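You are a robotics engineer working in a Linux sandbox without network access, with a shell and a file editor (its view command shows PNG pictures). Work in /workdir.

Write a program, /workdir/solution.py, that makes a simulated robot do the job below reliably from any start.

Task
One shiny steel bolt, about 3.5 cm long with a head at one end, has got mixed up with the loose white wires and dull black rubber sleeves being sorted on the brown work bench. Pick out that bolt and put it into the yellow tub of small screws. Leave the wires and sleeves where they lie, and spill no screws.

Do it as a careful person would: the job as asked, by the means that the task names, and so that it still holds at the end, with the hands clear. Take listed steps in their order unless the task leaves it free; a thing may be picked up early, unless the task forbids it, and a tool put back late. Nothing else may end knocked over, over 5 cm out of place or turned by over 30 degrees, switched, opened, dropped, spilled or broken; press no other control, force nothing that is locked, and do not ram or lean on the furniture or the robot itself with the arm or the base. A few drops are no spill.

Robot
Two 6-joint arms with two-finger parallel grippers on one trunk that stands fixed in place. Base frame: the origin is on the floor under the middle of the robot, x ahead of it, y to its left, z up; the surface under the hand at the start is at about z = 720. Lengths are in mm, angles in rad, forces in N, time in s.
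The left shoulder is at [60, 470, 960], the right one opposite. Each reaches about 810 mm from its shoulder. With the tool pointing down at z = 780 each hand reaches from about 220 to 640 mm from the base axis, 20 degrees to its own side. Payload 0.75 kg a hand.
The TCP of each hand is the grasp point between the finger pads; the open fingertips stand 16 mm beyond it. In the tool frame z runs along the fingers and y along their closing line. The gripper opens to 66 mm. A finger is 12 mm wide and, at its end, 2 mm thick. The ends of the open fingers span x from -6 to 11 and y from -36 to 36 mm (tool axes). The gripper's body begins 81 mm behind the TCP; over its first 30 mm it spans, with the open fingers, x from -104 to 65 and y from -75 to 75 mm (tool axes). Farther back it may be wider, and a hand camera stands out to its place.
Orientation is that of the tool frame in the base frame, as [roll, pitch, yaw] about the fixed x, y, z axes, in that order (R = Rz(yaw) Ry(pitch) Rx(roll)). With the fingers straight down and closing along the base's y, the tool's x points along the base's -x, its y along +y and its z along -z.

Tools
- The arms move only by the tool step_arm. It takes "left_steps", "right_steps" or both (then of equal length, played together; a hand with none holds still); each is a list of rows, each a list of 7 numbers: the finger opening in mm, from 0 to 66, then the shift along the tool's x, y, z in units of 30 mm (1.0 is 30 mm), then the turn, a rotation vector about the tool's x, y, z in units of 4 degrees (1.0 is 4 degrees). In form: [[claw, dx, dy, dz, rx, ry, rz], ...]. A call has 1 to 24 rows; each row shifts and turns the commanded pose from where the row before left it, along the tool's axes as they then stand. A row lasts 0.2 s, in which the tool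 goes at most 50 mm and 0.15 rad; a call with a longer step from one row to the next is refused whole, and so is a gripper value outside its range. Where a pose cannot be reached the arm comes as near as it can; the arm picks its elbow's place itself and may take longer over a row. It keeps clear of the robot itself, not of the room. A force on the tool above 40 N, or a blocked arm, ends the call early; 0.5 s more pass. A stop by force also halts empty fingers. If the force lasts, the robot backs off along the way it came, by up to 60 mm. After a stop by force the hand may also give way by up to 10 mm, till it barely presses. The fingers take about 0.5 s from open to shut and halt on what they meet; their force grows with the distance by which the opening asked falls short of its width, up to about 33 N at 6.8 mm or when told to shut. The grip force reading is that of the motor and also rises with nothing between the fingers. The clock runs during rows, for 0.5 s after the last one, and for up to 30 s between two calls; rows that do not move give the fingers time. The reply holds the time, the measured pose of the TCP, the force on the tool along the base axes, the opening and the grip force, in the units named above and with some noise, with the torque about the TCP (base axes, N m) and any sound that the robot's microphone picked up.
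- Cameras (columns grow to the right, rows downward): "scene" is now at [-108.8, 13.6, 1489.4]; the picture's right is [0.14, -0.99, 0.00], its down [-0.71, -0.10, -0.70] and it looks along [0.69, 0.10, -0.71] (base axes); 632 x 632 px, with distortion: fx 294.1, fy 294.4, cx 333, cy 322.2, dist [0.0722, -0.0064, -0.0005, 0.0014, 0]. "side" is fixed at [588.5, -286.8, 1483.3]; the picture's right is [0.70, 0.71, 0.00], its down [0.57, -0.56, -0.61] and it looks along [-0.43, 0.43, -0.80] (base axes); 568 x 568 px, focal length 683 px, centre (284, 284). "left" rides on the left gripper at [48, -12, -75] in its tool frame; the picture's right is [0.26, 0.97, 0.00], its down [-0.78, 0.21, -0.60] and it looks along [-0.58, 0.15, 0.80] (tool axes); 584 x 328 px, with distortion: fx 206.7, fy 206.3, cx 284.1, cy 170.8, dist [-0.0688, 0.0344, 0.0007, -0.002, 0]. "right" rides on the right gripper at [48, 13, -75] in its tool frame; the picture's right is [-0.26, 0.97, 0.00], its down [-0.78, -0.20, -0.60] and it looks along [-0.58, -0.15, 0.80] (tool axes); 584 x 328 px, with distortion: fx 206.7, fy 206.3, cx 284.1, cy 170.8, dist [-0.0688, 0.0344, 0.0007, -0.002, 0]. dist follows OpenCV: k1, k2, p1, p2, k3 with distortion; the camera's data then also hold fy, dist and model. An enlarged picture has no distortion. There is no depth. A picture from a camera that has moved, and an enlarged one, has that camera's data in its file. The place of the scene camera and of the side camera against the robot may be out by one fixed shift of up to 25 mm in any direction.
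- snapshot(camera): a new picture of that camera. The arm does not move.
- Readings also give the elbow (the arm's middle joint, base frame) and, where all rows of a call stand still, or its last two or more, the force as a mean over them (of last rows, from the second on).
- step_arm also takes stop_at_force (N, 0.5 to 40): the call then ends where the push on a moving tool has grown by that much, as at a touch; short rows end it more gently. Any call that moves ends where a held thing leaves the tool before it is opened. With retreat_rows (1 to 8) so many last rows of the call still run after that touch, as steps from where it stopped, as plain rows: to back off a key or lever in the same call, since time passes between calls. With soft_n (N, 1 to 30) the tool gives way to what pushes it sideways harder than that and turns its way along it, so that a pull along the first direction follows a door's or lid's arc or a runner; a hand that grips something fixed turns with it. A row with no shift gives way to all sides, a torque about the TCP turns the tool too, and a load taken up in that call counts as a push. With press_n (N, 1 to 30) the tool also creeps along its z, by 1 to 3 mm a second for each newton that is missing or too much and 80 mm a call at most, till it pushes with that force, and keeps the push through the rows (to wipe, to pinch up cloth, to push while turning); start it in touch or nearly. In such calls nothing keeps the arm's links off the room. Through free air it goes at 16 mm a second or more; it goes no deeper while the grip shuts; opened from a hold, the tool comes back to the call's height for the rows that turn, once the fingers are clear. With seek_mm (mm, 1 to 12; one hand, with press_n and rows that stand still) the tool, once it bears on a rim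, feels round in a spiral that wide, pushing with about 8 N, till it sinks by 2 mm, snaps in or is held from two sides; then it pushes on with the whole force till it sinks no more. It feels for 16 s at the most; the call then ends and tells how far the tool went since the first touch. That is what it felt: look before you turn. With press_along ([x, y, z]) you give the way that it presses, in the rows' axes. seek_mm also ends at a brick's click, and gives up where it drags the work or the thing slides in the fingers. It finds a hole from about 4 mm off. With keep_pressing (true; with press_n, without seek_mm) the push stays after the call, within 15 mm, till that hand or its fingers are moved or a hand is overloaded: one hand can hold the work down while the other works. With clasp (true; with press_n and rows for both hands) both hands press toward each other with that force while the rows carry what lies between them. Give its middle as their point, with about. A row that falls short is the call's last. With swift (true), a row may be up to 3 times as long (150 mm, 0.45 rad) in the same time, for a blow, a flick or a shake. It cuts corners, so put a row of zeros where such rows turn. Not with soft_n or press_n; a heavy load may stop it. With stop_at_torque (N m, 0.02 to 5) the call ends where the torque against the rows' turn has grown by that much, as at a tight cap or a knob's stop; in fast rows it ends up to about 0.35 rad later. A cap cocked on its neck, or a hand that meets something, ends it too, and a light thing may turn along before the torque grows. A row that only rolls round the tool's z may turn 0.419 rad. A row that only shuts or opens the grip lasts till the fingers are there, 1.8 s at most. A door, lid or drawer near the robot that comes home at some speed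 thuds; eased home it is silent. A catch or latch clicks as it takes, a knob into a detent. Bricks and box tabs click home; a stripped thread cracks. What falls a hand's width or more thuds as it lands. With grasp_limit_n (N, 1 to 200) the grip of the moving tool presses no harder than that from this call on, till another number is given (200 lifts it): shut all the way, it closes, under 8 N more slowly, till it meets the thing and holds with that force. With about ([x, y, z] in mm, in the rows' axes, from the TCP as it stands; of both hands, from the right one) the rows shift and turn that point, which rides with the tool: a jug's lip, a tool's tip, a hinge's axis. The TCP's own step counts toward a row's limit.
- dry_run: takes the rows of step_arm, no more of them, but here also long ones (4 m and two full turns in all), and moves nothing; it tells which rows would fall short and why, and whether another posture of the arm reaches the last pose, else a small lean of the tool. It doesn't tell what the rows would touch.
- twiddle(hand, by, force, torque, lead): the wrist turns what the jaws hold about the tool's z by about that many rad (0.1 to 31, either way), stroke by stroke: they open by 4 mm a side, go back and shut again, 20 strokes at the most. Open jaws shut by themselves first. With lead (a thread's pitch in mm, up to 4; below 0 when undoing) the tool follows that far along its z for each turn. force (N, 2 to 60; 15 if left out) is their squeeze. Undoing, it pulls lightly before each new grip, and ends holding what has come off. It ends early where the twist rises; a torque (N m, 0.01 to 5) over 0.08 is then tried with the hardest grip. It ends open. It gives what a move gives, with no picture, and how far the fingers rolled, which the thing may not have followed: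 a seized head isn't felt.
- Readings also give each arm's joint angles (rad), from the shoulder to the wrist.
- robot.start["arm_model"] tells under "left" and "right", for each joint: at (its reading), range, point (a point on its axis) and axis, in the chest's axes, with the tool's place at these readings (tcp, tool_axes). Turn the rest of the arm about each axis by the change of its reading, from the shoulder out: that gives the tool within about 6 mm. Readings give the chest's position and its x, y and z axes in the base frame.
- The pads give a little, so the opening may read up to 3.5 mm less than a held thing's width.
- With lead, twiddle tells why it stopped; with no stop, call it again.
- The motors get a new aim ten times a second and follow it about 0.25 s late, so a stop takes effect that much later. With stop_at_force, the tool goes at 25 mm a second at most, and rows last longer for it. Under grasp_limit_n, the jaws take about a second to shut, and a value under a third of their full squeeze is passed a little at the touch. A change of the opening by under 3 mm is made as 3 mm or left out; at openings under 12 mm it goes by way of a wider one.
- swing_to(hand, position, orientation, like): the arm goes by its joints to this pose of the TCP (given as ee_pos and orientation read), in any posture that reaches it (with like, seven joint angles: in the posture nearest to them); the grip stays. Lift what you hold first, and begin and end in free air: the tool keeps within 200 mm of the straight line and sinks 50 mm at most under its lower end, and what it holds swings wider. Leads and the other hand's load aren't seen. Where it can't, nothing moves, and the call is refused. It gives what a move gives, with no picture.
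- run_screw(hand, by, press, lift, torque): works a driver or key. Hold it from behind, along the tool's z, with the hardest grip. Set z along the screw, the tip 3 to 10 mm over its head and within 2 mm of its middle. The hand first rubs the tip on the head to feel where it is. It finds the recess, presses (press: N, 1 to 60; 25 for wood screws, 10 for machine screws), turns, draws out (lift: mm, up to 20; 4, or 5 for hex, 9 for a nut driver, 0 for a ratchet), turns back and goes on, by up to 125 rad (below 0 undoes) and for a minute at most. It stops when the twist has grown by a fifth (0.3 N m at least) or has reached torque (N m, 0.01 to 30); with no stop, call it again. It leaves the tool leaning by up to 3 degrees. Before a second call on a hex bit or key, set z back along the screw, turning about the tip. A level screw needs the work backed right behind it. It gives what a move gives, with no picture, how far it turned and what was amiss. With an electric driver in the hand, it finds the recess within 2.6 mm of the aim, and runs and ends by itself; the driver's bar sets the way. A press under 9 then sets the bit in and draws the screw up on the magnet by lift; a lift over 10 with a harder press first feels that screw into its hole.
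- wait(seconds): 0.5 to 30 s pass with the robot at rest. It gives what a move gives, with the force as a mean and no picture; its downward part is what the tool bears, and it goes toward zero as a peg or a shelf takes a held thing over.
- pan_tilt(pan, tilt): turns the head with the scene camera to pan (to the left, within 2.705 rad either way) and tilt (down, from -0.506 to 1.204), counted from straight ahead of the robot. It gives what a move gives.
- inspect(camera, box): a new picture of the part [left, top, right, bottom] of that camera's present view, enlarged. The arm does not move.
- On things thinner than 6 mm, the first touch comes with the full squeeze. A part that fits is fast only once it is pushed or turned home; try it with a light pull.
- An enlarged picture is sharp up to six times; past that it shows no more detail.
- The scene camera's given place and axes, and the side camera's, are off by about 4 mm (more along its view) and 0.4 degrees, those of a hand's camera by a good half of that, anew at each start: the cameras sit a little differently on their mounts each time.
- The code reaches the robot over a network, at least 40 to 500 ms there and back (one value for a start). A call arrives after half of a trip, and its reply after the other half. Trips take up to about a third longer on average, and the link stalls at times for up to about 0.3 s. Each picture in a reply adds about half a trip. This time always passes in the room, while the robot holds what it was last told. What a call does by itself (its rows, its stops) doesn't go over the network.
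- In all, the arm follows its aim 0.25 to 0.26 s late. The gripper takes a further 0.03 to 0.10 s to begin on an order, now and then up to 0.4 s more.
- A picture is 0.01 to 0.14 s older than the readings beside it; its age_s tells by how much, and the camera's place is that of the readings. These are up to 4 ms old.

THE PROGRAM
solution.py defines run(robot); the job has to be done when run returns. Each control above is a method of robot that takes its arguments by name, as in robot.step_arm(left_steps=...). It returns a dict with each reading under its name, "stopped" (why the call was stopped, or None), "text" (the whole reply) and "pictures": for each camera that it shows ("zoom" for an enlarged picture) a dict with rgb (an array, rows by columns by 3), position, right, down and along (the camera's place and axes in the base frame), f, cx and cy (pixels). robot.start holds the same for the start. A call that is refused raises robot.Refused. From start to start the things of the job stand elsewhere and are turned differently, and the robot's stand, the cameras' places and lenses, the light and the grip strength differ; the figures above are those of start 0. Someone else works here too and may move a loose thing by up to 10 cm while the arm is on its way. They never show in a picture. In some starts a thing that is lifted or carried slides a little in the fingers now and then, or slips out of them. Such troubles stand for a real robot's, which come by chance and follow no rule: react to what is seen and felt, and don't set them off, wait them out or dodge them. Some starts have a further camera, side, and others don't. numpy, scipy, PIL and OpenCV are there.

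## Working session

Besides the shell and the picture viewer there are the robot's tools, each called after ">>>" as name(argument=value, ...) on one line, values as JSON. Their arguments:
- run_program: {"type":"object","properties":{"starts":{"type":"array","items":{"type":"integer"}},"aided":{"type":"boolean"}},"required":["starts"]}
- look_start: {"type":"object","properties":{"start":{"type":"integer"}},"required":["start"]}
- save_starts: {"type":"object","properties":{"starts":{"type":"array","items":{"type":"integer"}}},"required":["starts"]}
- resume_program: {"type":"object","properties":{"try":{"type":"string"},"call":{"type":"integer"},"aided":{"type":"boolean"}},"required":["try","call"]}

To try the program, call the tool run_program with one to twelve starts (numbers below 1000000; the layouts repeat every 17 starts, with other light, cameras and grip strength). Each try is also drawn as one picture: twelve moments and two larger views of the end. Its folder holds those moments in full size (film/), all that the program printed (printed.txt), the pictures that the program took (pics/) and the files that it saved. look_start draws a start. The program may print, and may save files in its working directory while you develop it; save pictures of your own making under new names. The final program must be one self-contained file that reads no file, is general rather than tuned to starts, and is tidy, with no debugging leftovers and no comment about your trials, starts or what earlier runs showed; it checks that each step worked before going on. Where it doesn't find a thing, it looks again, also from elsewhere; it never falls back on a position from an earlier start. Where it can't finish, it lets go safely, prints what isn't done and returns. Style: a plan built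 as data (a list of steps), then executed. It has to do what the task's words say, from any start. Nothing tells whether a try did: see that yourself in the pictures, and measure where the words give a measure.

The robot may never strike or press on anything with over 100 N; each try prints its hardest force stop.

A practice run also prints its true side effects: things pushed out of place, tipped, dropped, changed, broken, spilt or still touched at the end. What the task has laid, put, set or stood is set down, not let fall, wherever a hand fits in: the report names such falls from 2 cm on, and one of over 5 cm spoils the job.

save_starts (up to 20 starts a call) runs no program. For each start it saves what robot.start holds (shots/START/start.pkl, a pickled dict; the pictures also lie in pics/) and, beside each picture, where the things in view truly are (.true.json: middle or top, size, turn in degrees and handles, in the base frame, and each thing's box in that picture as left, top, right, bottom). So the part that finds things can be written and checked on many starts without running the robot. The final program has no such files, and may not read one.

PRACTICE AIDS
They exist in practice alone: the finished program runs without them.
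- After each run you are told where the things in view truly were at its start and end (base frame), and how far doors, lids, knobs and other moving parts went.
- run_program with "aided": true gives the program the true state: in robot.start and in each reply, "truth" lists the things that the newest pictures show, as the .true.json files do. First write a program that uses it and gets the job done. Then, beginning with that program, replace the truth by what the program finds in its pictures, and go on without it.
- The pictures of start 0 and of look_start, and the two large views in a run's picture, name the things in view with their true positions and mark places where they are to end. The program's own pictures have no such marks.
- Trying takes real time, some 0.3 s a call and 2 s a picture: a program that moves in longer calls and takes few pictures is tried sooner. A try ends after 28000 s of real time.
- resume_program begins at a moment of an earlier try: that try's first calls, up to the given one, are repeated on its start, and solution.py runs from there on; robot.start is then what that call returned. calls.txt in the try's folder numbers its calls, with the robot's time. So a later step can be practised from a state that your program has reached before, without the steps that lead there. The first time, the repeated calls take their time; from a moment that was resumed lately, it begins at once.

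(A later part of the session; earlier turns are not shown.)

```bash
cd /workdir; cat dev/mk.sh; wc -l dev/main.py; sed -n 1,420p dev/main.py
```

```text
#!/bin/bash
cd /workdir; if [ "$1" = clean ]; then cp dev/main.py solution.py; else cat dev/main.py dev/tail.py $2 > solution.py; fi; python3 -c "import solution"
1034 dev/main.py
"""Pick the steel bolt out of the wires and sleeves and set it down in the yellow tub.

The head camera finds the tub and the bolt; the hand camera guides the fingers, and touch gives
the last millimetres. Where no arm reaches both well, one lays the bolt down for the other.
Lengths are in mm and angles in rad; places are in the base frame.
"""
import copy
import itertools
import math
from dataclasses import dataclass, replace
from typing import Callable

import cv2
import numpy as np
from scipy.ndimage import distance_transform_edt, maximum_filter, minimum_filter, uniform_filter1d
from scipy.optimize import least_squares
from scipy.spatial.transform import Rotation

# The things of the job.
BENCH_Z = 720.0
BOLT_LENGTH, BOLT_SHANK, BOLT_HEAD, THREAD_PITCH = 34.0, 6.5, 9.0, 2.4
BOLT_Z = BENCH_Z + BOLT_HEAD / 2
RIM_Z = BENCH_Z + 80.0
RIM_HALF, FOOT_HALF = np.array([61.0, 94.0]), np.array([45.0, 78.0])
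TUB_CORNER, TUB_WALL = 19.0, 7.0
RELEASE_Z = BENCH_Z + 21.0

# The robot.
FINGERTIP = 16.0
PINCH = np.array([1.0, 0.0, FINGERTIP - BOLT_HEAD / 2])
WIDE_OPEN = 66.0
SPARE_REACH, STRAIN = 46.0, 24.0
MAX_TWIST = math.radians(120)
TRUNK_FRONT_X, TRUNK_TOP_Z = 175.0, 850.0
TRAVEL_Z = RIM_Z + 45.0
PARK = np.array([300.0, 330.0, 1020.0])
FAST, CARRY, SLOW = 36.0, 20.0, 9.0
PRESS_FORCE = 4.0

# Looking and deciding.
TILES = [(x, y) for x in (350.0, 620.0) for y in (0.0, -270.0, 270.0)]
TILE_HALF = 170.0
CLEAR_THREAD = 3.5
RELAY_COST = 24.0
ROUNDS = 10


class Setback(Exception):
    """A step did not work out; the job is looked at afresh."""


# ---------------------------------------------------------------- geometry

def heading(angle):
    return np.array([math.cos(angle), math.sin(angle)])


def turn2(angle):
    c, s = math.cos(angle), math.sin(angle)
    return np.array([[c, -s], [s, c]])


def wrap(angle, period=2 * math.pi):
    return (angle + period / 2) % period - period / 2


def at_level(xy, z):
    return np.concatenate([xy, np.full(np.shape(xy)[:-1] + (1,), z)], axis=-1)


def grid(centre, angle, half, step):
    """Points of a turned rectangle; the first index runs along its heading."""
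    along, across = (np.arange(-round(h / s), round(h / s) + 1) * s for h, s in zip(half, step))
    return np.stack(np.meshgrid(along, across, indexing="ij"), axis=-1) @ turn2(angle).T + centre


def tool_axes(attitude):
    """Axes of a downward tool from its attitude: the lean about x, the lean about y, the yaw."""
    turned = Rotation.from_rotvec([attitude[0], attitude[1], 0]) * Rotation.from_rotvec([0, 0, attitude[2]])
    return turned.as_matrix() * [-1, 1, -1]


def attitude_of(axes):
    lean = np.cross([0, 0, -1], axes[:, 2])
    lean *= math.atan2(np.linalg.norm(lean), -axes[2, 2]) / max(np.linalg.norm(lean), 1e-9)
    ahead = Rotation.from_rotvec(-lean).apply(-axes[:, 0])
    return np.array([lean[0], lean[1], math.atan2(ahead[1], ahead[0])])


def finger_points(opening, side):
    """The envelope of one finger, in the tool frame."""
    return np.array([(2 + x * min(8 + 0.32 * back, 30), side * (opening / 2 + y * (3 + 0.34 * back)), FINGERTIP - back)
                     for back in range(0, 97, 8) for x in (-1, -0.5, 0, 0.5, 1) for y in (0, 1)])


def hand_points(opening):
    """The envelope of the hand from below, in the tool frame: fingers, rail, housing and camera."""
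    parts = [((0, 0), (30, 75), -83), ((-70, 0), (34, 25), -88), ((52, 0), (12, 22), -68)]
    body = [at_level(grid(centre, 0, half, np.array(half) / np.ceil(np.array(half) / 10)), z).reshape(-1, 3)
            for centre, half, z in parts]
    return np.vstack([finger_points(opening, 1), finger_points(opening, -1), *body])


# ---------------------------------------------------------------- seeing

@dataclass
class Bolt:
    xy: np.ndarray
    angle: float
    shape: float = 0.0
    thread: float = 0.0

    def local(self, xy):
        return (xy - self.xy) @ turn2(self.angle)


@dataclass
class Tub:
    xy: np.ndarray
    angle: float

    def local(self, xy):
        return (xy - self.xy) @ turn2(self.angle)

    def outside_wall(self, xy, z=RIM_Z):
        """How far points lie outside the wall at their height; negative within it."""
        rise = np.clip((np.asarray(z) - BENCH_Z) / (RIM_Z - BENCH_Z - 10), 0, 1)[..., None]
        beyond = np.abs(self.local(xy)) - (FOOT_HALF + rise * (RIM_HALF - FOOT_HALF) - TUB_CORNER)
        return np.linalg.norm(np.maximum(beyond, 0), axis=-1) + np.minimum(beyond.max(axis=-1), 0) - TUB_CORNER

    def clearance(self, points, inside=False):
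        """The least distance between these points and the wall; negative if one is on the wall's wrong side."""
        outside = self.outside_wall(points[:, :2], points[:, 2])
        sideways, above = -outside - TUB_WALL if inside else outside, points[:, 2] - RIM_Z
        off_rim = np.hypot(np.maximum(np.abs(outside + TUB_WALL / 2) - TUB_WALL / 2, 0), above)
        return float(np.where(above > 0, off_rim, np.maximum(sideways, above)).min())

    def outside_outline(self, eye, xy):
        """How far points on the rim's level lie outside the tub's outline as seen from the eye."""
        sides = np.radians(np.arange(0, 360, 6))
        normals = np.array([np.cos(sides), np.sin(sides)])
        shrink = (eye[2] - RIM_Z) / (eye[2] - BENCH_Z)
        rim = (RIM_HALF - TUB_CORNER) @ np.abs(normals) + TUB_CORNER
        foot = (FOOT_HALF - TUB_CORNER) @ np.abs(normals) + TUB_CORNER
        outline = np.maximum(rim, shrink * foot + (1 - shrink) * self.local(eye[:2]) @ normals)
        return (self.local(xy) @ normals - outline).max(axis=-1)

    def covers(self, eye, xy):
        """Whether the eye sees the tub where it looks for this place on the bench."""
        on_rim = eye[:2] + (xy - eye[:2]) * (eye[2] - RIM_Z) / (eye[2] - BOLT_Z)
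        return self.outside_outline(eye, on_rim) < -3


class Picture:
    """A camera picture with the geometry that ties it to the base frame."""

    def __init__(self, data):
        self.rgb = np.ascontiguousarray(data["rgb"])
        self.eye = np.array(data["position"], float)
        self.axes = np.array([data["right"], data["down"], data["along"]], float)
        self.focal = np.array([data["f"], data.get("fy") or data["f"]], float)
        self.middle = np.array([data["cx"], data["cy"]], float)
        self.dist = np.zeros(5) if data.get("dist") is None else np.array(data["dist"], float)
        self.size = np.array(self.rgb.shape[1::-1])
        self.hidden = np.zeros(self.rgb.shape[:2], np.uint8)

    def project(self, points):
        local = (points - self.eye) @ self.axes.T
        depth = np.maximum(local[..., 2], 0.5 * np.abs(local[..., :2]).max(axis=-1))
        x, y = local[..., 0] / depth, local[..., 1] / depth
        k1, k2, p1, p2, k3 = self.dist
        r = x * x + y * y
        gain = 1 + r * (k1 + r * (k2 + r * k3))
        bent = [x * gain + 2 * p1 * x * y + p2 * (r + 2 * x * x),
                y * gain + 2 * p2 * x * y + p1 * (r + 2 * y * y)]
        return self.middle + self.focal * np.stack(bent, axis=-1)

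    def rays(self, pixels):
        plain = (np.asarray(pixels, float) - self.middle) / self.focal
        plain = cv2.undistortPoints(plain.reshape(-1, 1, 2), np.eye(3), self.dist).reshape(-1, 2)
        return at_level(plain, 1.0) @ self.axes

    def box_around(self, centre, radius, z):
        """The part of the picture that shows a circle on the level z."""
        circle = np.array([centre + radius * heading(a) for a in np.radians(np.arange(0, 360, 30))])
        pixels = self.project(at_level(circle, z))
        low = np.clip(pixels.min(axis=0), 0, self.size - 40)
        high = np.clip(pixels.max(axis=0), low + 40, self.size)
        return [int(v) for v in (*low, *high)]

    def hide(self, points):
        """Leave out what a convex body covers."""
        cv2.fillConvexPoly(self.hidden, cv2.convexHull(self.project(points).astype(np.int32)), 1)

    def sample(self, xy, z):
        """Colours at a grid of points on the level z, and which of them the picture shows."""
        u, v = np.moveaxis(self.project(at_level(xy, z)), -1, 0).astype(np.float32)
        colours = cv2.remap(self.rgb, u, v, cv2.INTER_LINEAR, borderMode=cv2.BORDER_REPLICATE)
        hidden = cv2.remap(self.hidden, u, v, cv2.INTER_NEAREST, borderValue=1)
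        return colours.astype(np.float32), hidden == 0


def meet_level(eye, rays, z):
    return eye[:2] + rays[:, :2] * ((z - eye[2]) / np.minimum(rays[:, 2:], -1e-3))


def tints(colours):
    """Red over green and green over blue, as logarithms, which shadows hardly change."""
    logs = np.log(colours + 6.0)
    return logs[..., 0] - logs[..., 1], logs[..., 1] - logs[..., 2]


def is_brown(colours):
    red, yellow = tints(colours)
    return (red > 0.09) & (yellow < 0.35) & (colours[..., 0] > 30)


def is_yellow(colours):
    red, yellow = tints(colours)
    r, g, b = np.moveaxis(colours, -1, 0)
    return ((yellow > 0.6) & (red < 0.4 * yellow) & (g > 40)) | ((g - b > 50) & (r - g < 30))


def bar_kernel(angle):
    """Weights that favour a bolt-sized bar with bare bench around it, at 1 mm a cell."""
    along, across = np.moveaxis(np.abs(grid((0, 0), -angle, (25, 25), (1, 1))), -1, 0)

    def box(half_length, half_width):
        return np.clip(half_length + 0.5 - along, 0, 1) * np.clip(half_width + 0.5 - across, 0, 1)

    core = box(BOLT_LENGTH / 2, BOLT_SHANK / 2 - 0.5)
    flanks = box(BOLT_LENGTH / 2, 8) - box(BOLT_LENGTH / 2, BOLT_HEAD / 2)
    ends = box(BOLT_LENGTH / 2 + 6, 3) - box(BOLT_LENGTH / 2 + 1, 3)
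    return (core / core.sum() - 0.7 * flanks / flanks.sum() - 0.3 * ends / ends.sum()).astype(np.float32)


BAR_ANGLES = np.radians(np.arange(0, 180, 5))
BAR_KERNELS = [bar_kernel(angle) for angle in BAR_ANGLES]


def thread_strength(picture, xy, angle):
    """How far the ripple at the thread's pitch stands out along a bar; a wire's whiteness counts against it."""
    colours, shown = picture.sample(grid(xy, angle, (15, 11), (0.25, 0.5)), BOLT_Z + 1)
    core, flanks = slice(16, 29), np.r_[:6, -6:0]
    if shown[:, core].mean() < 0.4:
        return 0.0
    pale = colours.min(axis=-1) + 1
    whiteness = np.percentile(pale[:, core].max(axis=1), 25) / min(2.5 * np.median(pale[:, flanks]), 190)
    light = np.log(colours[:, core].mean(axis=-1) + 10)
    light -= cv2.GaussianBlur(light, (1, 0), sigmaX=0.1, sigmaY=6)
    ends = np.hstack([light[:97], light[-97:]]) * np.hanning(97)[:, None]
    power = uniform_filter1d(np.abs(np.fft.rfft(ends, 512, axis=0)).reshape(-1, 2, 13) ** 2, 5)[..., 2:-2]
    ripple = np.fft.rfftfreq(512, 0.25) * THREAD_PITCH
    near = np.abs(ripple - 1) < 0.13
    beside = (np.abs(ripple - 1) > 0.28) & (ripple > 0.45) & (ripple < 1.6)
    contrast = np.sqrt(power[near].max(axis=0) / (power[beside].mean(axis=0) + 0.03)).max()
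    return float(contrast / max(whiteness, 1) ** 2)


class BenchView:
    """A square of the bench as seen from straight above, at 1 mm a cell."""

    def __init__(self, picture, centre, half):
        self.picture = picture
        self.xy = grid(centre, 0, (half, half), (1, 1))
        colours, shown = picture.sample(grid(centre, 0, (half, half), (0.5, 0.5)), BOLT_Z)
        colours = cv2.GaussianBlur(colours, (0, 0), 1.2)[::2, ::2]
        self.shown = shown[::2, ::2]
        _, patch, stats, _ = cv2.connectedComponentsWithStats(is_yellow(colours).astype(np.uint8))
        self.yellow = maximum_filter((patch > 0) & (stats[patch, cv2.CC_STAT_AREA] > 300), 3)
        red, yellow = tints(colours)
        brown = self.shown & is_brown(colours)
        self.foreign = self.steel = np.zeros_like(red)
        if brown.sum() > 200:
            bench_red, warmth = np.median(red[brown]), yellow - np.median(yellow[brown])
            self.foreign = np.clip((bench_red - red) / (0.6 * bench_red), -0.2, 1) * self.shown
            olive = np.clip((warmth + 0.14) / 0.08, 0, 1) * np.clip((0.6 - warmth) / 0.2, 0, 1)
            self.steel = self.foreign * olive * ~self.yellow

    def bars(self, tub):
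        """The bolt-like bars outside the tub, the one with the clearest thread first."""
        fits = np.array([cv2.filter2D(self.steel, -1, k, borderType=cv2.BORDER_CONSTANT) for k in BAR_KERNELS])
        best = fits.max(axis=0)
        peaks = [tuple(p) for p in np.argwhere((best == maximum_filter(best, 13)) & (best > 0.25))]
        peaks = [p for p in peaks if not self.among_screws(self.xy[p], tub)]
        found = []
        for i, j in sorted(peaks, key=lambda p: -best[p])[:12]:
            xy, angle = self.xy[i, j], BAR_ANGLES[fits[:, i, j].argmax()]
            found.append(Bolt(xy, angle, float(best[i, j]), thread_strength(self.picture, xy, angle)))
        return sorted(found, key=lambda bar: -bar.thread * bar.shape)

    def among_screws(self, xy, tub):
        """Whether a place near the tub lacks the bare bench that surrounds a loose bolt."""
        if tub.outside_wall(xy) > 110:
            return False
        around = (np.linalg.norm(self.xy - xy, axis=-1) < 20) & self.shown
        bare = around & (self.foreign < 0.4) & ~self.yellow
        return bare.sum() < (0.5 if tub.covers(self.picture.eye, xy) else 0.25) * max(around.sum(), 1)

    def occupied(self):
        """The cells that show something other than bare bench."""
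        return cv2.morphologyEx((self.foreign > 0.7).astype(np.uint8), cv2.MORPH_OPEN, np.ones((2, 2), np.uint8)) > 0

    def neighbours(self, bolt):
        """Points of the other loose things near the bolt, in the bolt's own axes."""
        points = bolt.local(self.xy[self.occupied() & ~self.yellow])
        own = np.all(np.abs(points) < [BOLT_LENGTH / 2 + 4, BOLT_HEAD / 2 + 2], axis=1)
        return points[~own & (np.linalg.norm(points, axis=1) < 50)]

    def loose_things(self):
        """The middles of all patches of the size of a wire, a sleeve or the bolt."""
        count, labels, stats, _ = cv2.connectedComponentsWithStats((self.occupied() | ~self.shown).astype(np.uint8))
        return [self.xy[labels == k].mean(axis=0) for k in range(1, count)
                if 120 < stats[k, cv2.CC_STAT_AREA] < 600 and stats[k, 2:4].max() < 70]


def tub_patch(picture, colours, near, radius):
    """The pixels of the largest yellow thing around a place, with the glare on its rim."""
    free = picture.hidden == 0
    yellow = cv2.morphologyEx((is_yellow(colours) & free).astype(np.uint8), cv2.MORPH_OPEN, np.ones((3, 3), np.uint8))
    count, labels, stats, centres = cv2.connectedComponentsWithStats(yellow)
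    places = meet_level(picture.eye, picture.rays(centres), RIM_Z)
    areas = stats[:, cv2.CC_STAT_AREA]
    parts = [k for k in range(1, count) if areas[k] > 30 and np.linalg.norm(places[k] - near) < radius]
    if not parts:
        return np.zeros_like(yellow)
    light = {k: colours[labels == k, 1].mean() for k in parts}
    main = max(parts, key=lambda k: areas[k] * light[k])
    patch = np.isin(labels, [k for k in parts if light[k] > 0.5 * light[main] and areas[k] > 0.03 * areas[main]
                             and np.linalg.norm(places[k] - places[main]) < 180]).astype(np.uint8)
    glare = free & (colours[..., :2].min(axis=-1) > 225)
    pixels_on_rim = round(10 * picture.focal[0] / (picture.eye[2] - RIM_Z))
    return patch | (glare & (maximum_filter(patch, 2 * pixels_on_rim + 1) > 0))


def tub_edge(picture, near, radius, against_bench):
    """Rays to the tub's convex outline; where the robot may hide a part, only to its border with the bench."""
    colours = cv2.GaussianBlur(picture.rgb.astype(np.float32), (0, 0), 0.8)
    patch = tub_patch(picture, colours, near, radius)
    if not patch.any():
        return np.zeros((0, 3))
    hull = cv2.fillConvexPoly(np.zeros_like(patch), cv2.convexHull(cv2.findNonZero(patch)), 1)
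    edge = (patch > minimum_filter(patch, 3)) & (distance_transform_edt(hull) < 3.5)
    edge &= maximum_filter(picture.hidden, 7, mode="constant", cval=1) == 0
    if against_bench:
        edge &= maximum_filter(minimum_filter(is_brown(colours), 2), 9)
    if not edge.any():
        return np.zeros((0, 3))
    rays = picture.rays(np.argwhere(edge)[:, ::-1])
    return rays[np.unique(np.round(meet_level(picture.eye, rays, RIM_Z) / 4), axis=0, return_index=True)[1]]


def fit_tub(picture, near, radius, pivot=None):
    """The tub that explains the yellow outline, or None.

    A hand camera is given with its TCP as the pivot: the hand's true lean and height are then fitted too.
    """
    loose = pivot is not None
    rays = tub_edge(picture, near, radius, against_bench=not loose)
    if len(rays) < 30:
        return None
    pivot = pivot if loose else picture.eye

    def gaps(guess):
        lean_x, lean_y, lift = guess[3:] * [0.06, 0.06, 6.0] * loose
        lean = Rotation.from_rotvec([lean_x, lean_y, 0])
        eye = pivot + lean.apply(picture.eye - pivot) + [0, 0, lift]
        return Tub(guess[:2] * 10, guess[2] / 10).outside_outline(eye, meet_level(eye, lean.apply(rays), RIM_Z))

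    def misfit(guess):
        gap = gaps(guess)
        return np.concatenate([np.sign(gap) * np.sqrt(9 * np.log1p(gap * gap / 9)), 3 * guess[3:]])

    edge = meet_level(picture.eye, rays, RIM_Z)
    middles = [np.percentile(edge, [3, 97], axis=0).mean(axis=0)] + [near] * loose
    best = min((least_squares(misfit, [*middle / 10, angle * 10, 0, 0, 0], max_nfev=40)
                for middle in middles for angle in np.radians(np.arange(0, 180, 30))), key=lambda fit: fit.cost)
    tub = Tub(best.x[:2] * 10, best.x[2] / 10)
    agree = np.abs(gaps(best.x)) < (2 if loose else 4) + 1.5 * (picture.eye[2] - RIM_Z) / picture.focal[0]
    spread = np.ptp(tub.local(edge[agree]), axis=0) if agree.any() else np.zeros(2)
    return tub if agree.mean() > 0.65 and agree.sum() > 30 and np.all(spread > 60) else None


# ---------------------------------------------------------------- moving

@dataclass
class Hold:
    """A way for a hand to be at a place: where it pinches, its attitude and its opening."""
    point: np.ndarray
    attitude: np.ndarray
    opening: float
    cost: float
    endwise: bool = False
    slide: float = 0.0

    def back(self, distance):
        """The pinch point, drawn back along the fingers."""
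        return self.point - distance * tool_axes(self.attitude)[:, 2]

    def back_to(self, z):
        return self.back((self.point[2] - z) / tool_axes(self.attitude)[2, 2])


class Arm:
    """One arm with its hand and camera. Places are those of the pinch point near the fingertips."""

    def __init__(self, robot, name):
        self.robot, self.name = robot, name
        model = robot.start["arm_model"][name]
        shoulder, elbow, wrist = (np.array(model["point"][k]) for k in (1, 3, 5))
        self.shoulder = np.array(robot.start["chest position"]) + shoulder @ np.array(robot.start["chest axes"])
        self.reach = np.linalg.norm(elbow - shoulder) + np.linalg.norm(wrist - elbow) - SPARE_REACH
        self.wrist = np.array([0, 0, -np.linalg.norm(wrist - model["tcp"])])
        self.read(robot.start)
        self.aim_at_reading()
        self.opening = WIDE_OPEN
        self.lens = Picture(robot.start["pictures"][name])
        self.lens_offset, self.lens_axes = (self.lens.eye - self.tcp) @ self.axes, self.lens.axes @ self.axes

    def read(self, reply):
```

```bash
cd /workdir; sed -n 420,740p dev/main.py
```

```text
    def read(self, reply):
        self.tcp = np.array(reply[self.name + "_ee_pos"], float)
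        self.axes = Rotation.from_euler("xyz", reply[self.name + "_orientation"]).as_matrix()
        self.point = self.tcp + self.axes @ PINCH
        self.width = float(reply[self.name + "_width"])

    def aim_at_reading(self):
        self.aim, self.attitude = self.point.copy(), attitude_of(self.axes)

    def bearing(self, point):
        return math.atan2(*(point[:2] - self.shoulder[:2])[::-1])

    def untwisted(self, attitude, point):
        """The same attitude, with the yaw counted so that the wrist never has to pass its stop."""
        bearing = self.bearing(point)
        return np.array([attitude[0], attitude[1], bearing + wrap(attitude[2] - bearing)])

    def overreach(self, point, axes):
        return np.linalg.norm(point + axes @ (self.wrist - PINCH) - self.shoulder) - self.reach

    def best_hold(self, point, yaws, opening, tub):
        """The least awkward attitude at a place that is within reach and clear of tub, bench and trunk."""
        hand = hand_points(opening) - PINCH
        body = hand[:, 2] < -40
        inside = tub.outside_wall(point[:2], point[2]) < -15
        best = Hold(point, np.zeros(3), opening, math.inf)
        for yaw, pitch, roll in itertools.product(yaws, range(-36, 37, 6), range(-35, 36, 5)):
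            twist = abs(wrap(yaw - self.bearing(point)))
            if twist > MAX_TWIST or math.hypot(pitch, roll) > 38:
                continue
            hold = Hold(point, np.array([*turn2(yaw) @ np.radians([roll, pitch]), yaw]), opening, math.inf)
            axes = tool_axes(hold.attitude)
            points = point + hand @ axes.T
            trunk = np.maximum(points[:, 0] - TRUNK_FRONT_X, points[:, 2] - TRUNK_TOP_Z).min()
            room = min(tub.clearance(points, inside), trunk - 6, points[body, 2].min() - BENCH_Z - 16)
            stretch = max(self.overreach(point, axes), self.overreach(hold.back_to(TRAVEL_Z + 20), axes) - 12, 0)
            if room > -5 and stretch < 1.7 * STRAIN:
                hold.cost = (abs(pitch) + 2 * abs(roll) + 2 * twist + 0.8 * max(16 - room, 0) ** 2
                             + 0.6 * stretch + 0.6 * max(stretch - STRAIN, 0) ** 2)
                best = min(best, hold, key=lambda option: option.cost)
        return best

    def play(self, rows, **options):
        reply = self.robot.step_arm(**{self.name + "_steps": [[float(v) for v in row] for row in rows]}, **options)
        self.read(reply)
        if reply["stopped"]:
            self.aim_at_reading()
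            raise Setback(f"the {self.name} hand was {reply['stopped'].split(';')[0]}")

    def move(self, point, attitude=None, opening=None, pace=FAST):
        """Aim at a place in a straight line; the soft joints come to rest a little off it."""
        start = self.untwisted(self.attitude, self.aim)
        end = self.untwisted(self.attitude if attitude is None else attitude, point)
        self.opening = self.opening if opening is None else opening
        count = max(np.linalg.norm(point - self.aim) / pace, np.linalg.norm(end - start) / 0.12)
        shares = np.cumsum([0, 0.5] + [1] * math.ceil(count - 1 if count > 1 else 0) + [0.5])
        shares /= shares[-1]
        axes = [tool_axes(start + share * (end - start)) for share in shares]
        tcps = [self.aim + share * (point - self.aim) - a @ PINCH for share, a in zip(shares, axes)]
        rows = [[self.opening, *(tcps[k + 1] - tcps[k]) @ axes[k] / 30,
                 *Rotation.from_matrix(axes[k].T @ axes[k + 1]).as_rotvec(degrees=True) / 4]
                for k in range(len(shares) - 1)]
        for first in range(0, len(rows), 24):
            self.play(rows[first:first + 24])
        self.aim, self.attitude = np.array(point, float), end
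        if np.linalg.norm(self.point - point) > 60 or Rotation.from_matrix(axes[-1].T @ self.axes).magnitude() > 0.15:
            self.aim_at_reading()
            raise Setback(f"the {self.name} hand did not get where it was sent")

    def steer(self, point, attitude=None, opening=None, pace=SLOW):
        """Move by what the readings say is missing to a place."""
        self.move(self.aim + point - self.point, attitude, opening, pace)

    def rise(self, z, pace=CARRY):
        """Draw back along the fingers until the readings show at least this height."""
        for spare in (12, 4, 4, 4):
            if self.point[2] >= z:
                return
            back = tool_axes(self.attitude)[:, 2]
            self.steer(self.point + back * (z + spare - self.point[2]) / back[2], pace=pace)
        if self.point[2] < z - 8:
            raise Setback(f"the {self.name} hand does not rise")

    def travel(self, point, attitude, opening=None, pace=FAST, height=TRAVEL_Z):
        """Go to a place without passing below this height on the way."""
        self.rise(height)
        sag = max(self.aim[2] - self.point[2], 15.0)
        self.move(np.array([*point[:2], max(point[2], height + sag)]), attitude, opening, pace)

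    def press(self, force, rows=6):
        """Creep along the fingers against a light force; tells how far the hand went."""
        before = self.point
        self.play([[self.opening] + [0] * 6] * rows, press_n=force)
        self.aim = self.aim + self.point - before
        return float(before[2] - self.point[2])

    def touch_down(self, lowest, highest):
        """Sink until something bears the hand between these heights; tells whether it does."""
        force = PRESS_FORCE
        for _ in range(12):
            sunk = self.press(force)
            if self.point[2] < lowest:
                return False
            if sunk < 1.0:
                if self.point[2] < highest:
                    return True
                if force > PRESS_FORCE:
                    break
                force += 3
        raise Setback(f"something holds the {self.name} hand up at z = {self.point[2]:.0f}")

    def ease_off(self):
        """Take the weight off the fingertips so that they slide freely; friction keeps the hand in place."""
        self.move(self.aim - 7 * tool_axes(self.attitude)[:, 2])

    def set_fingers(self, opening):
        self.opening = opening
        self.play([[opening] + [0] * 6] * 2)

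    def park(self):
        place = PARK * [1, np.sign(self.shoulder[1]), 1]
        if np.linalg.norm(self.aim - place) > 1:
            self.travel(place, np.array([0, 0, self.bearing(place)]))

    def look(self, centre=None, radius=None):
        """A picture of the hand camera without the fingers, enlarged around a place if one is given."""
        if centre is None:
            picture = Picture(self.robot.snapshot(camera=self.name)["pictures"][self.name])
        else:
            lens = copy.copy(self.lens)
            lens.eye, lens.axes = self.tcp + self.axes @ self.lens_offset, self.lens_axes @ self.axes.T
            box = lens.box_around(centre, radius, BOLT_Z)
            picture = Picture(self.robot.inspect(camera=self.name, box=box)["pictures"]["zoom"])
        for side in (1, -1):
            picture.hide(self.tcp + finger_points(self.width, side) @ self.axes.T)
        return picture


def best_grip(arm, bolt, tub, neighbours=np.zeros((0, 2))):
    """The best way for an arm to take the bolt: across its shank or, where that is crowded, by its ends."""
    def crowding(half_along, half_across, slide):
        return np.all(np.abs(neighbours - [slide, 0]) < [half_along, half_across], axis=1).sum()

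    cost, opening, slide = min((0.4 * crowding(12, opening / 2 + 9, slide) + (28 - opening) / 2 + abs(slide) / 2,
                                opening, slide) for opening in (28, 22, 18) for slide in (0, -6, 6))
    point = at_level(bolt.xy + slide * heading(bolt.angle), BOLT_Z)
    across = arm.best_hold(point, bolt.angle + np.radians([0, 180]), opening, tub)
    grips = [replace(across, cost=across.cost + cost, slide=slide)]
    if grips[0].cost > 30:
        by_ends = arm.best_hold(at_level(bolt.xy, BOLT_Z), bolt.angle + np.radians([90, 270]), 52, tub)
        grips.append(replace(by_ends, cost=by_ends.cost + 30 + 0.4 * crowding(35, 12, 0), endwise=True))
    return min(grips, key=lambda grip: grip.cost)


def best_release(arm, tub, opening):
    """The best way for an arm to reach down to the screws near the middle of the tub."""
    holds = []
    for offset in (0, -25, 25):
        point = at_level(tub.xy + turn2(tub.angle) @ [0, offset], RELEASE_Z)
        hold = arm.best_hold(point, tub.angle + np.radians([0, 180]), opening, tub)
        holds.append(replace(hold, cost=hold.cost + abs(offset) / 3, slide=offset))
        if hold.cost < 8:
            break
    return min(holds, key=lambda hold: hold.cost)


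# ---------------------------------------------------------------- the job

class Job:
    """What is known of the bench, and the steps that act on it.

    The head camera sits off its stated place. `shift` is what the hands have found that to amount to.
    """

    def __init__(self, robot):
        self.robot = robot
        self.arms = [Arm(robot, "left"), Arm(robot, "right")]
        self.head = None
        self.shift = np.zeros(2)
        self.head_tub = self.head_bolt = self.middle_tile = None
        self.bolt = self.hold = self.holder = self.picked_at = self.lost_at = None
        self.false_leads = []
        self.in_tub = False

    @property
    def tub(self):
        return replace(self.head_tub, xy=self.head_tub.xy + self.shift)

    # -- finding

    def head_zoom(self, centre, radius, z=BOLT_Z):
        box = self.head.box_around(np.array(centre), radius, z)
        return Picture(self.robot.inspect(camera="scene", box=box)["pictures"]["zoom"])

    def clear_view(self):
        for arm in sorted(self.arms, key=lambda arm: arm.point[2]):
            arm.park()

    def find_tub(self):
        for pan, tilt in ((0.0, 0.95), (0.5, 0.85), (-0.5, 0.85)):
            reply = self.robot.pan_tilt(pan=pan, tilt=tilt)
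            if "scene" not in (reply.get("pictures") or {}):
                reply = self.robot.snapshot(camera="scene")
            self.head = Picture(reply["pictures"]["scene"])
            edge = meet_level(self.head.eye, tub_edge(self.head, np.array([400.0, 0.0]), 480, True), RIM_Z)
            if len(edge):
                near = np.median(edge, axis=0)
                tub = fit_tub(self.head_zoom(near, 190, RIM_Z), near, 150)
                if tub:
                    self.head_tub = tub
                    return
        raise Setback("the yellow tub is not to be seen")

    def check_tub(self):
        """Follow the tub if it has been moved; tells whether it has."""
        tub = fit_tub(self.head_zoom(self.head_tub.xy, 220, RIM_Z), self.head_tub.xy, 200)
        moved = tub is not None and (np.linalg.norm(tub.xy - self.head_tub.xy) > 12
                                     or abs(wrap(tub.angle - self.head_tub.angle, math.pi)) > 0.15)
        if moved:
            self.head_tub = tub
        return moved

    def scan_bench(self, tiles=TILES):
        """A sure bolt in the head camera, if there is one, and the doubtful bars seen before it."""
        doubtful = []
        for centre in tiles:
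            view = BenchView(self.head_zoom(centre, TILE_HALF), centre, TILE_HALF)
            if centre == TILES[0]:
                self.middle_tile = view
            for bar in view.bars(self.head_tub):
                if self.head_tub.covers(self.head.eye, bar.xy):
                    continue
                tried = any(np.linalg.norm(bar.xy - place) < 10 for place in self.false_leads)
                if bar.thread > CLEAR_THREAD and bar.shape > 0.45 and not tried:
                    return bar, doubtful
                doubtful.append(bar)
        return None, sorted(doubtful, key=lambda bar: -bar.thread * bar.shape)

    def spot_bolt(self, arm, near, radius):
        """The bolt in the hand camera with the view that shows it, enlarged again where in doubt."""
        view = BenchView(arm.look(near, radius), near, radius + 20)
        bars = view.bars(self.tub)
        if bars and bars[0].thread > CLEAR_THREAD:
            return bars[0], view
        for bar in [bar for bar in sorted(bars, key=lambda bar: -bar.shape) if bar.shape > 0.45][:3]:
            if thread_strength(arm.look(bar.xy, 26), bar.xy, bar.angle) > CLEAR_THREAD:
                return bar, view
        return None, view

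    def hover_to_look(self, xy, yaw=None):
        """Bring the nearer hand over a place, facing this way as far as it can; None if out of reach."""
        point = at_level(xy, TRAVEL_Z + 35)
        arm = min(self.arms, key=lambda arm: np.linalg.norm(point - arm.shoulder))
        bearing = arm.bearing(point)
        yaw = bearing + (0 if yaw is None else np.clip(wrap(yaw - bearing), -MAX_TWIST, MAX_TWIST))
        for lean in np.radians(np.arange(0, 41, 5)):
            hold = Hold(at_level(xy, BOLT_Z), np.array([*turn2(bearing) @ [0, -lean], yaw]), WIDE_OPEN, 0)
            if arm.overreach(hold.back_to(point[2]), tool_axes(hold.attitude)) < STRAIN / 2:
                self.other(arm).park()
                arm.travel(hold.back_to(point[2]), hold.attitude, WIDE_OPEN)
                return arm
        return None

    def search_by_hand(self, doubtful):
        """Look from above at the doubtful bars, all round the tub and, unless the bolt fell in, further out."""
        arm = self.hover_to_look(self.tub.xy)
        tub = arm and fit_tub(arm.look(), self.tub.xy, 150, arm.tcp)
        if tub:
            self.shift = tub.xy - self.head_tub.xy
        tub = self.tub
        leads = [(bar.xy + self.shift, None) for bar in doubtful[:3] if bar.shape > 0.5]
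        round_tub = [turn2(tub.angle) @ (side * (RIM_HALF + 30)) for side in np.array(
            [(1, -0.6), (1, 0.6), (0, 1), (-1, 0.6), (-1, -0.6), (0, -1)])]
        leads += [(tub.xy + offset, math.atan2(-offset[1], -offset[0])) for offset in round_tub]
        if not self.fell_over_tub():
            middle = np.array(TILES[0]) if self.bolt is None else self.bolt.xy
            further = grid(middle, 0, (120, 240), (120, 120)).reshape(-1, 2)
            leads += [(xy, None) for xy in sorted(further, key=lambda xy: np.linalg.norm(xy - middle))
                      if tub.outside_wall(xy) > 0]
        for xy, yaw in leads:
            arm = self.hover_to_look(np.maximum(xy, [TRUNK_FRONT_X + 60, -np.inf]), yaw)
            bolt = arm and self.spot_bolt(arm, xy, 95)[0]
            if bolt:
                return bolt
        return None

    def fell_over_tub(self):
        return self.lost_at is not None and self.tub.outside_wall(self.lost_at) < 15

    def find_bolt(self):
        self.head_bolt, doubtful = self.scan_bench()
        if self.head_bolt:
            bolt = replace(self.head_bolt, xy=self.head_bolt.xy + self.shift)
        else:
            bolt = self.search_by_hand(doubtful)
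        if bolt:
            self.bolt, self.lost_at = bolt, None
        elif self.fell_over_tub():
            print("The bolt left the fingers over the tub and is nowhere on the bench: it lies among the screws.")
            self.in_tub = True
        else:
            raise Setback("the bolt is not to be seen")

    # -- picking

    def other(self, arm):
        return self.arms[1 - self.arms.index(arm)]

    def hover_over_bolt(self, arm):
        self.other(arm).park()
        self.choose_grip(arm)
        for _ in range(3):
            arm.travel(self.hold.back_to(TRAVEL_Z), self.hold.attitude, WIDE_OPEN)
            bolt, view = self.spot_bolt(arm, self.bolt.xy, 70)
            if bolt is None or np.linalg.norm(bolt.xy - self.bolt.xy) > 55:
                if bolt is None and self.head_bolt:
                    self.false_leads.append(self.head_bolt.xy)
                raise Setback("the bolt is not where it was seen")
            if self.head_bolt and not self.head_still_sees_bolt():
                raise Setback("the bolt has been moved")
            self.check_tub()
```

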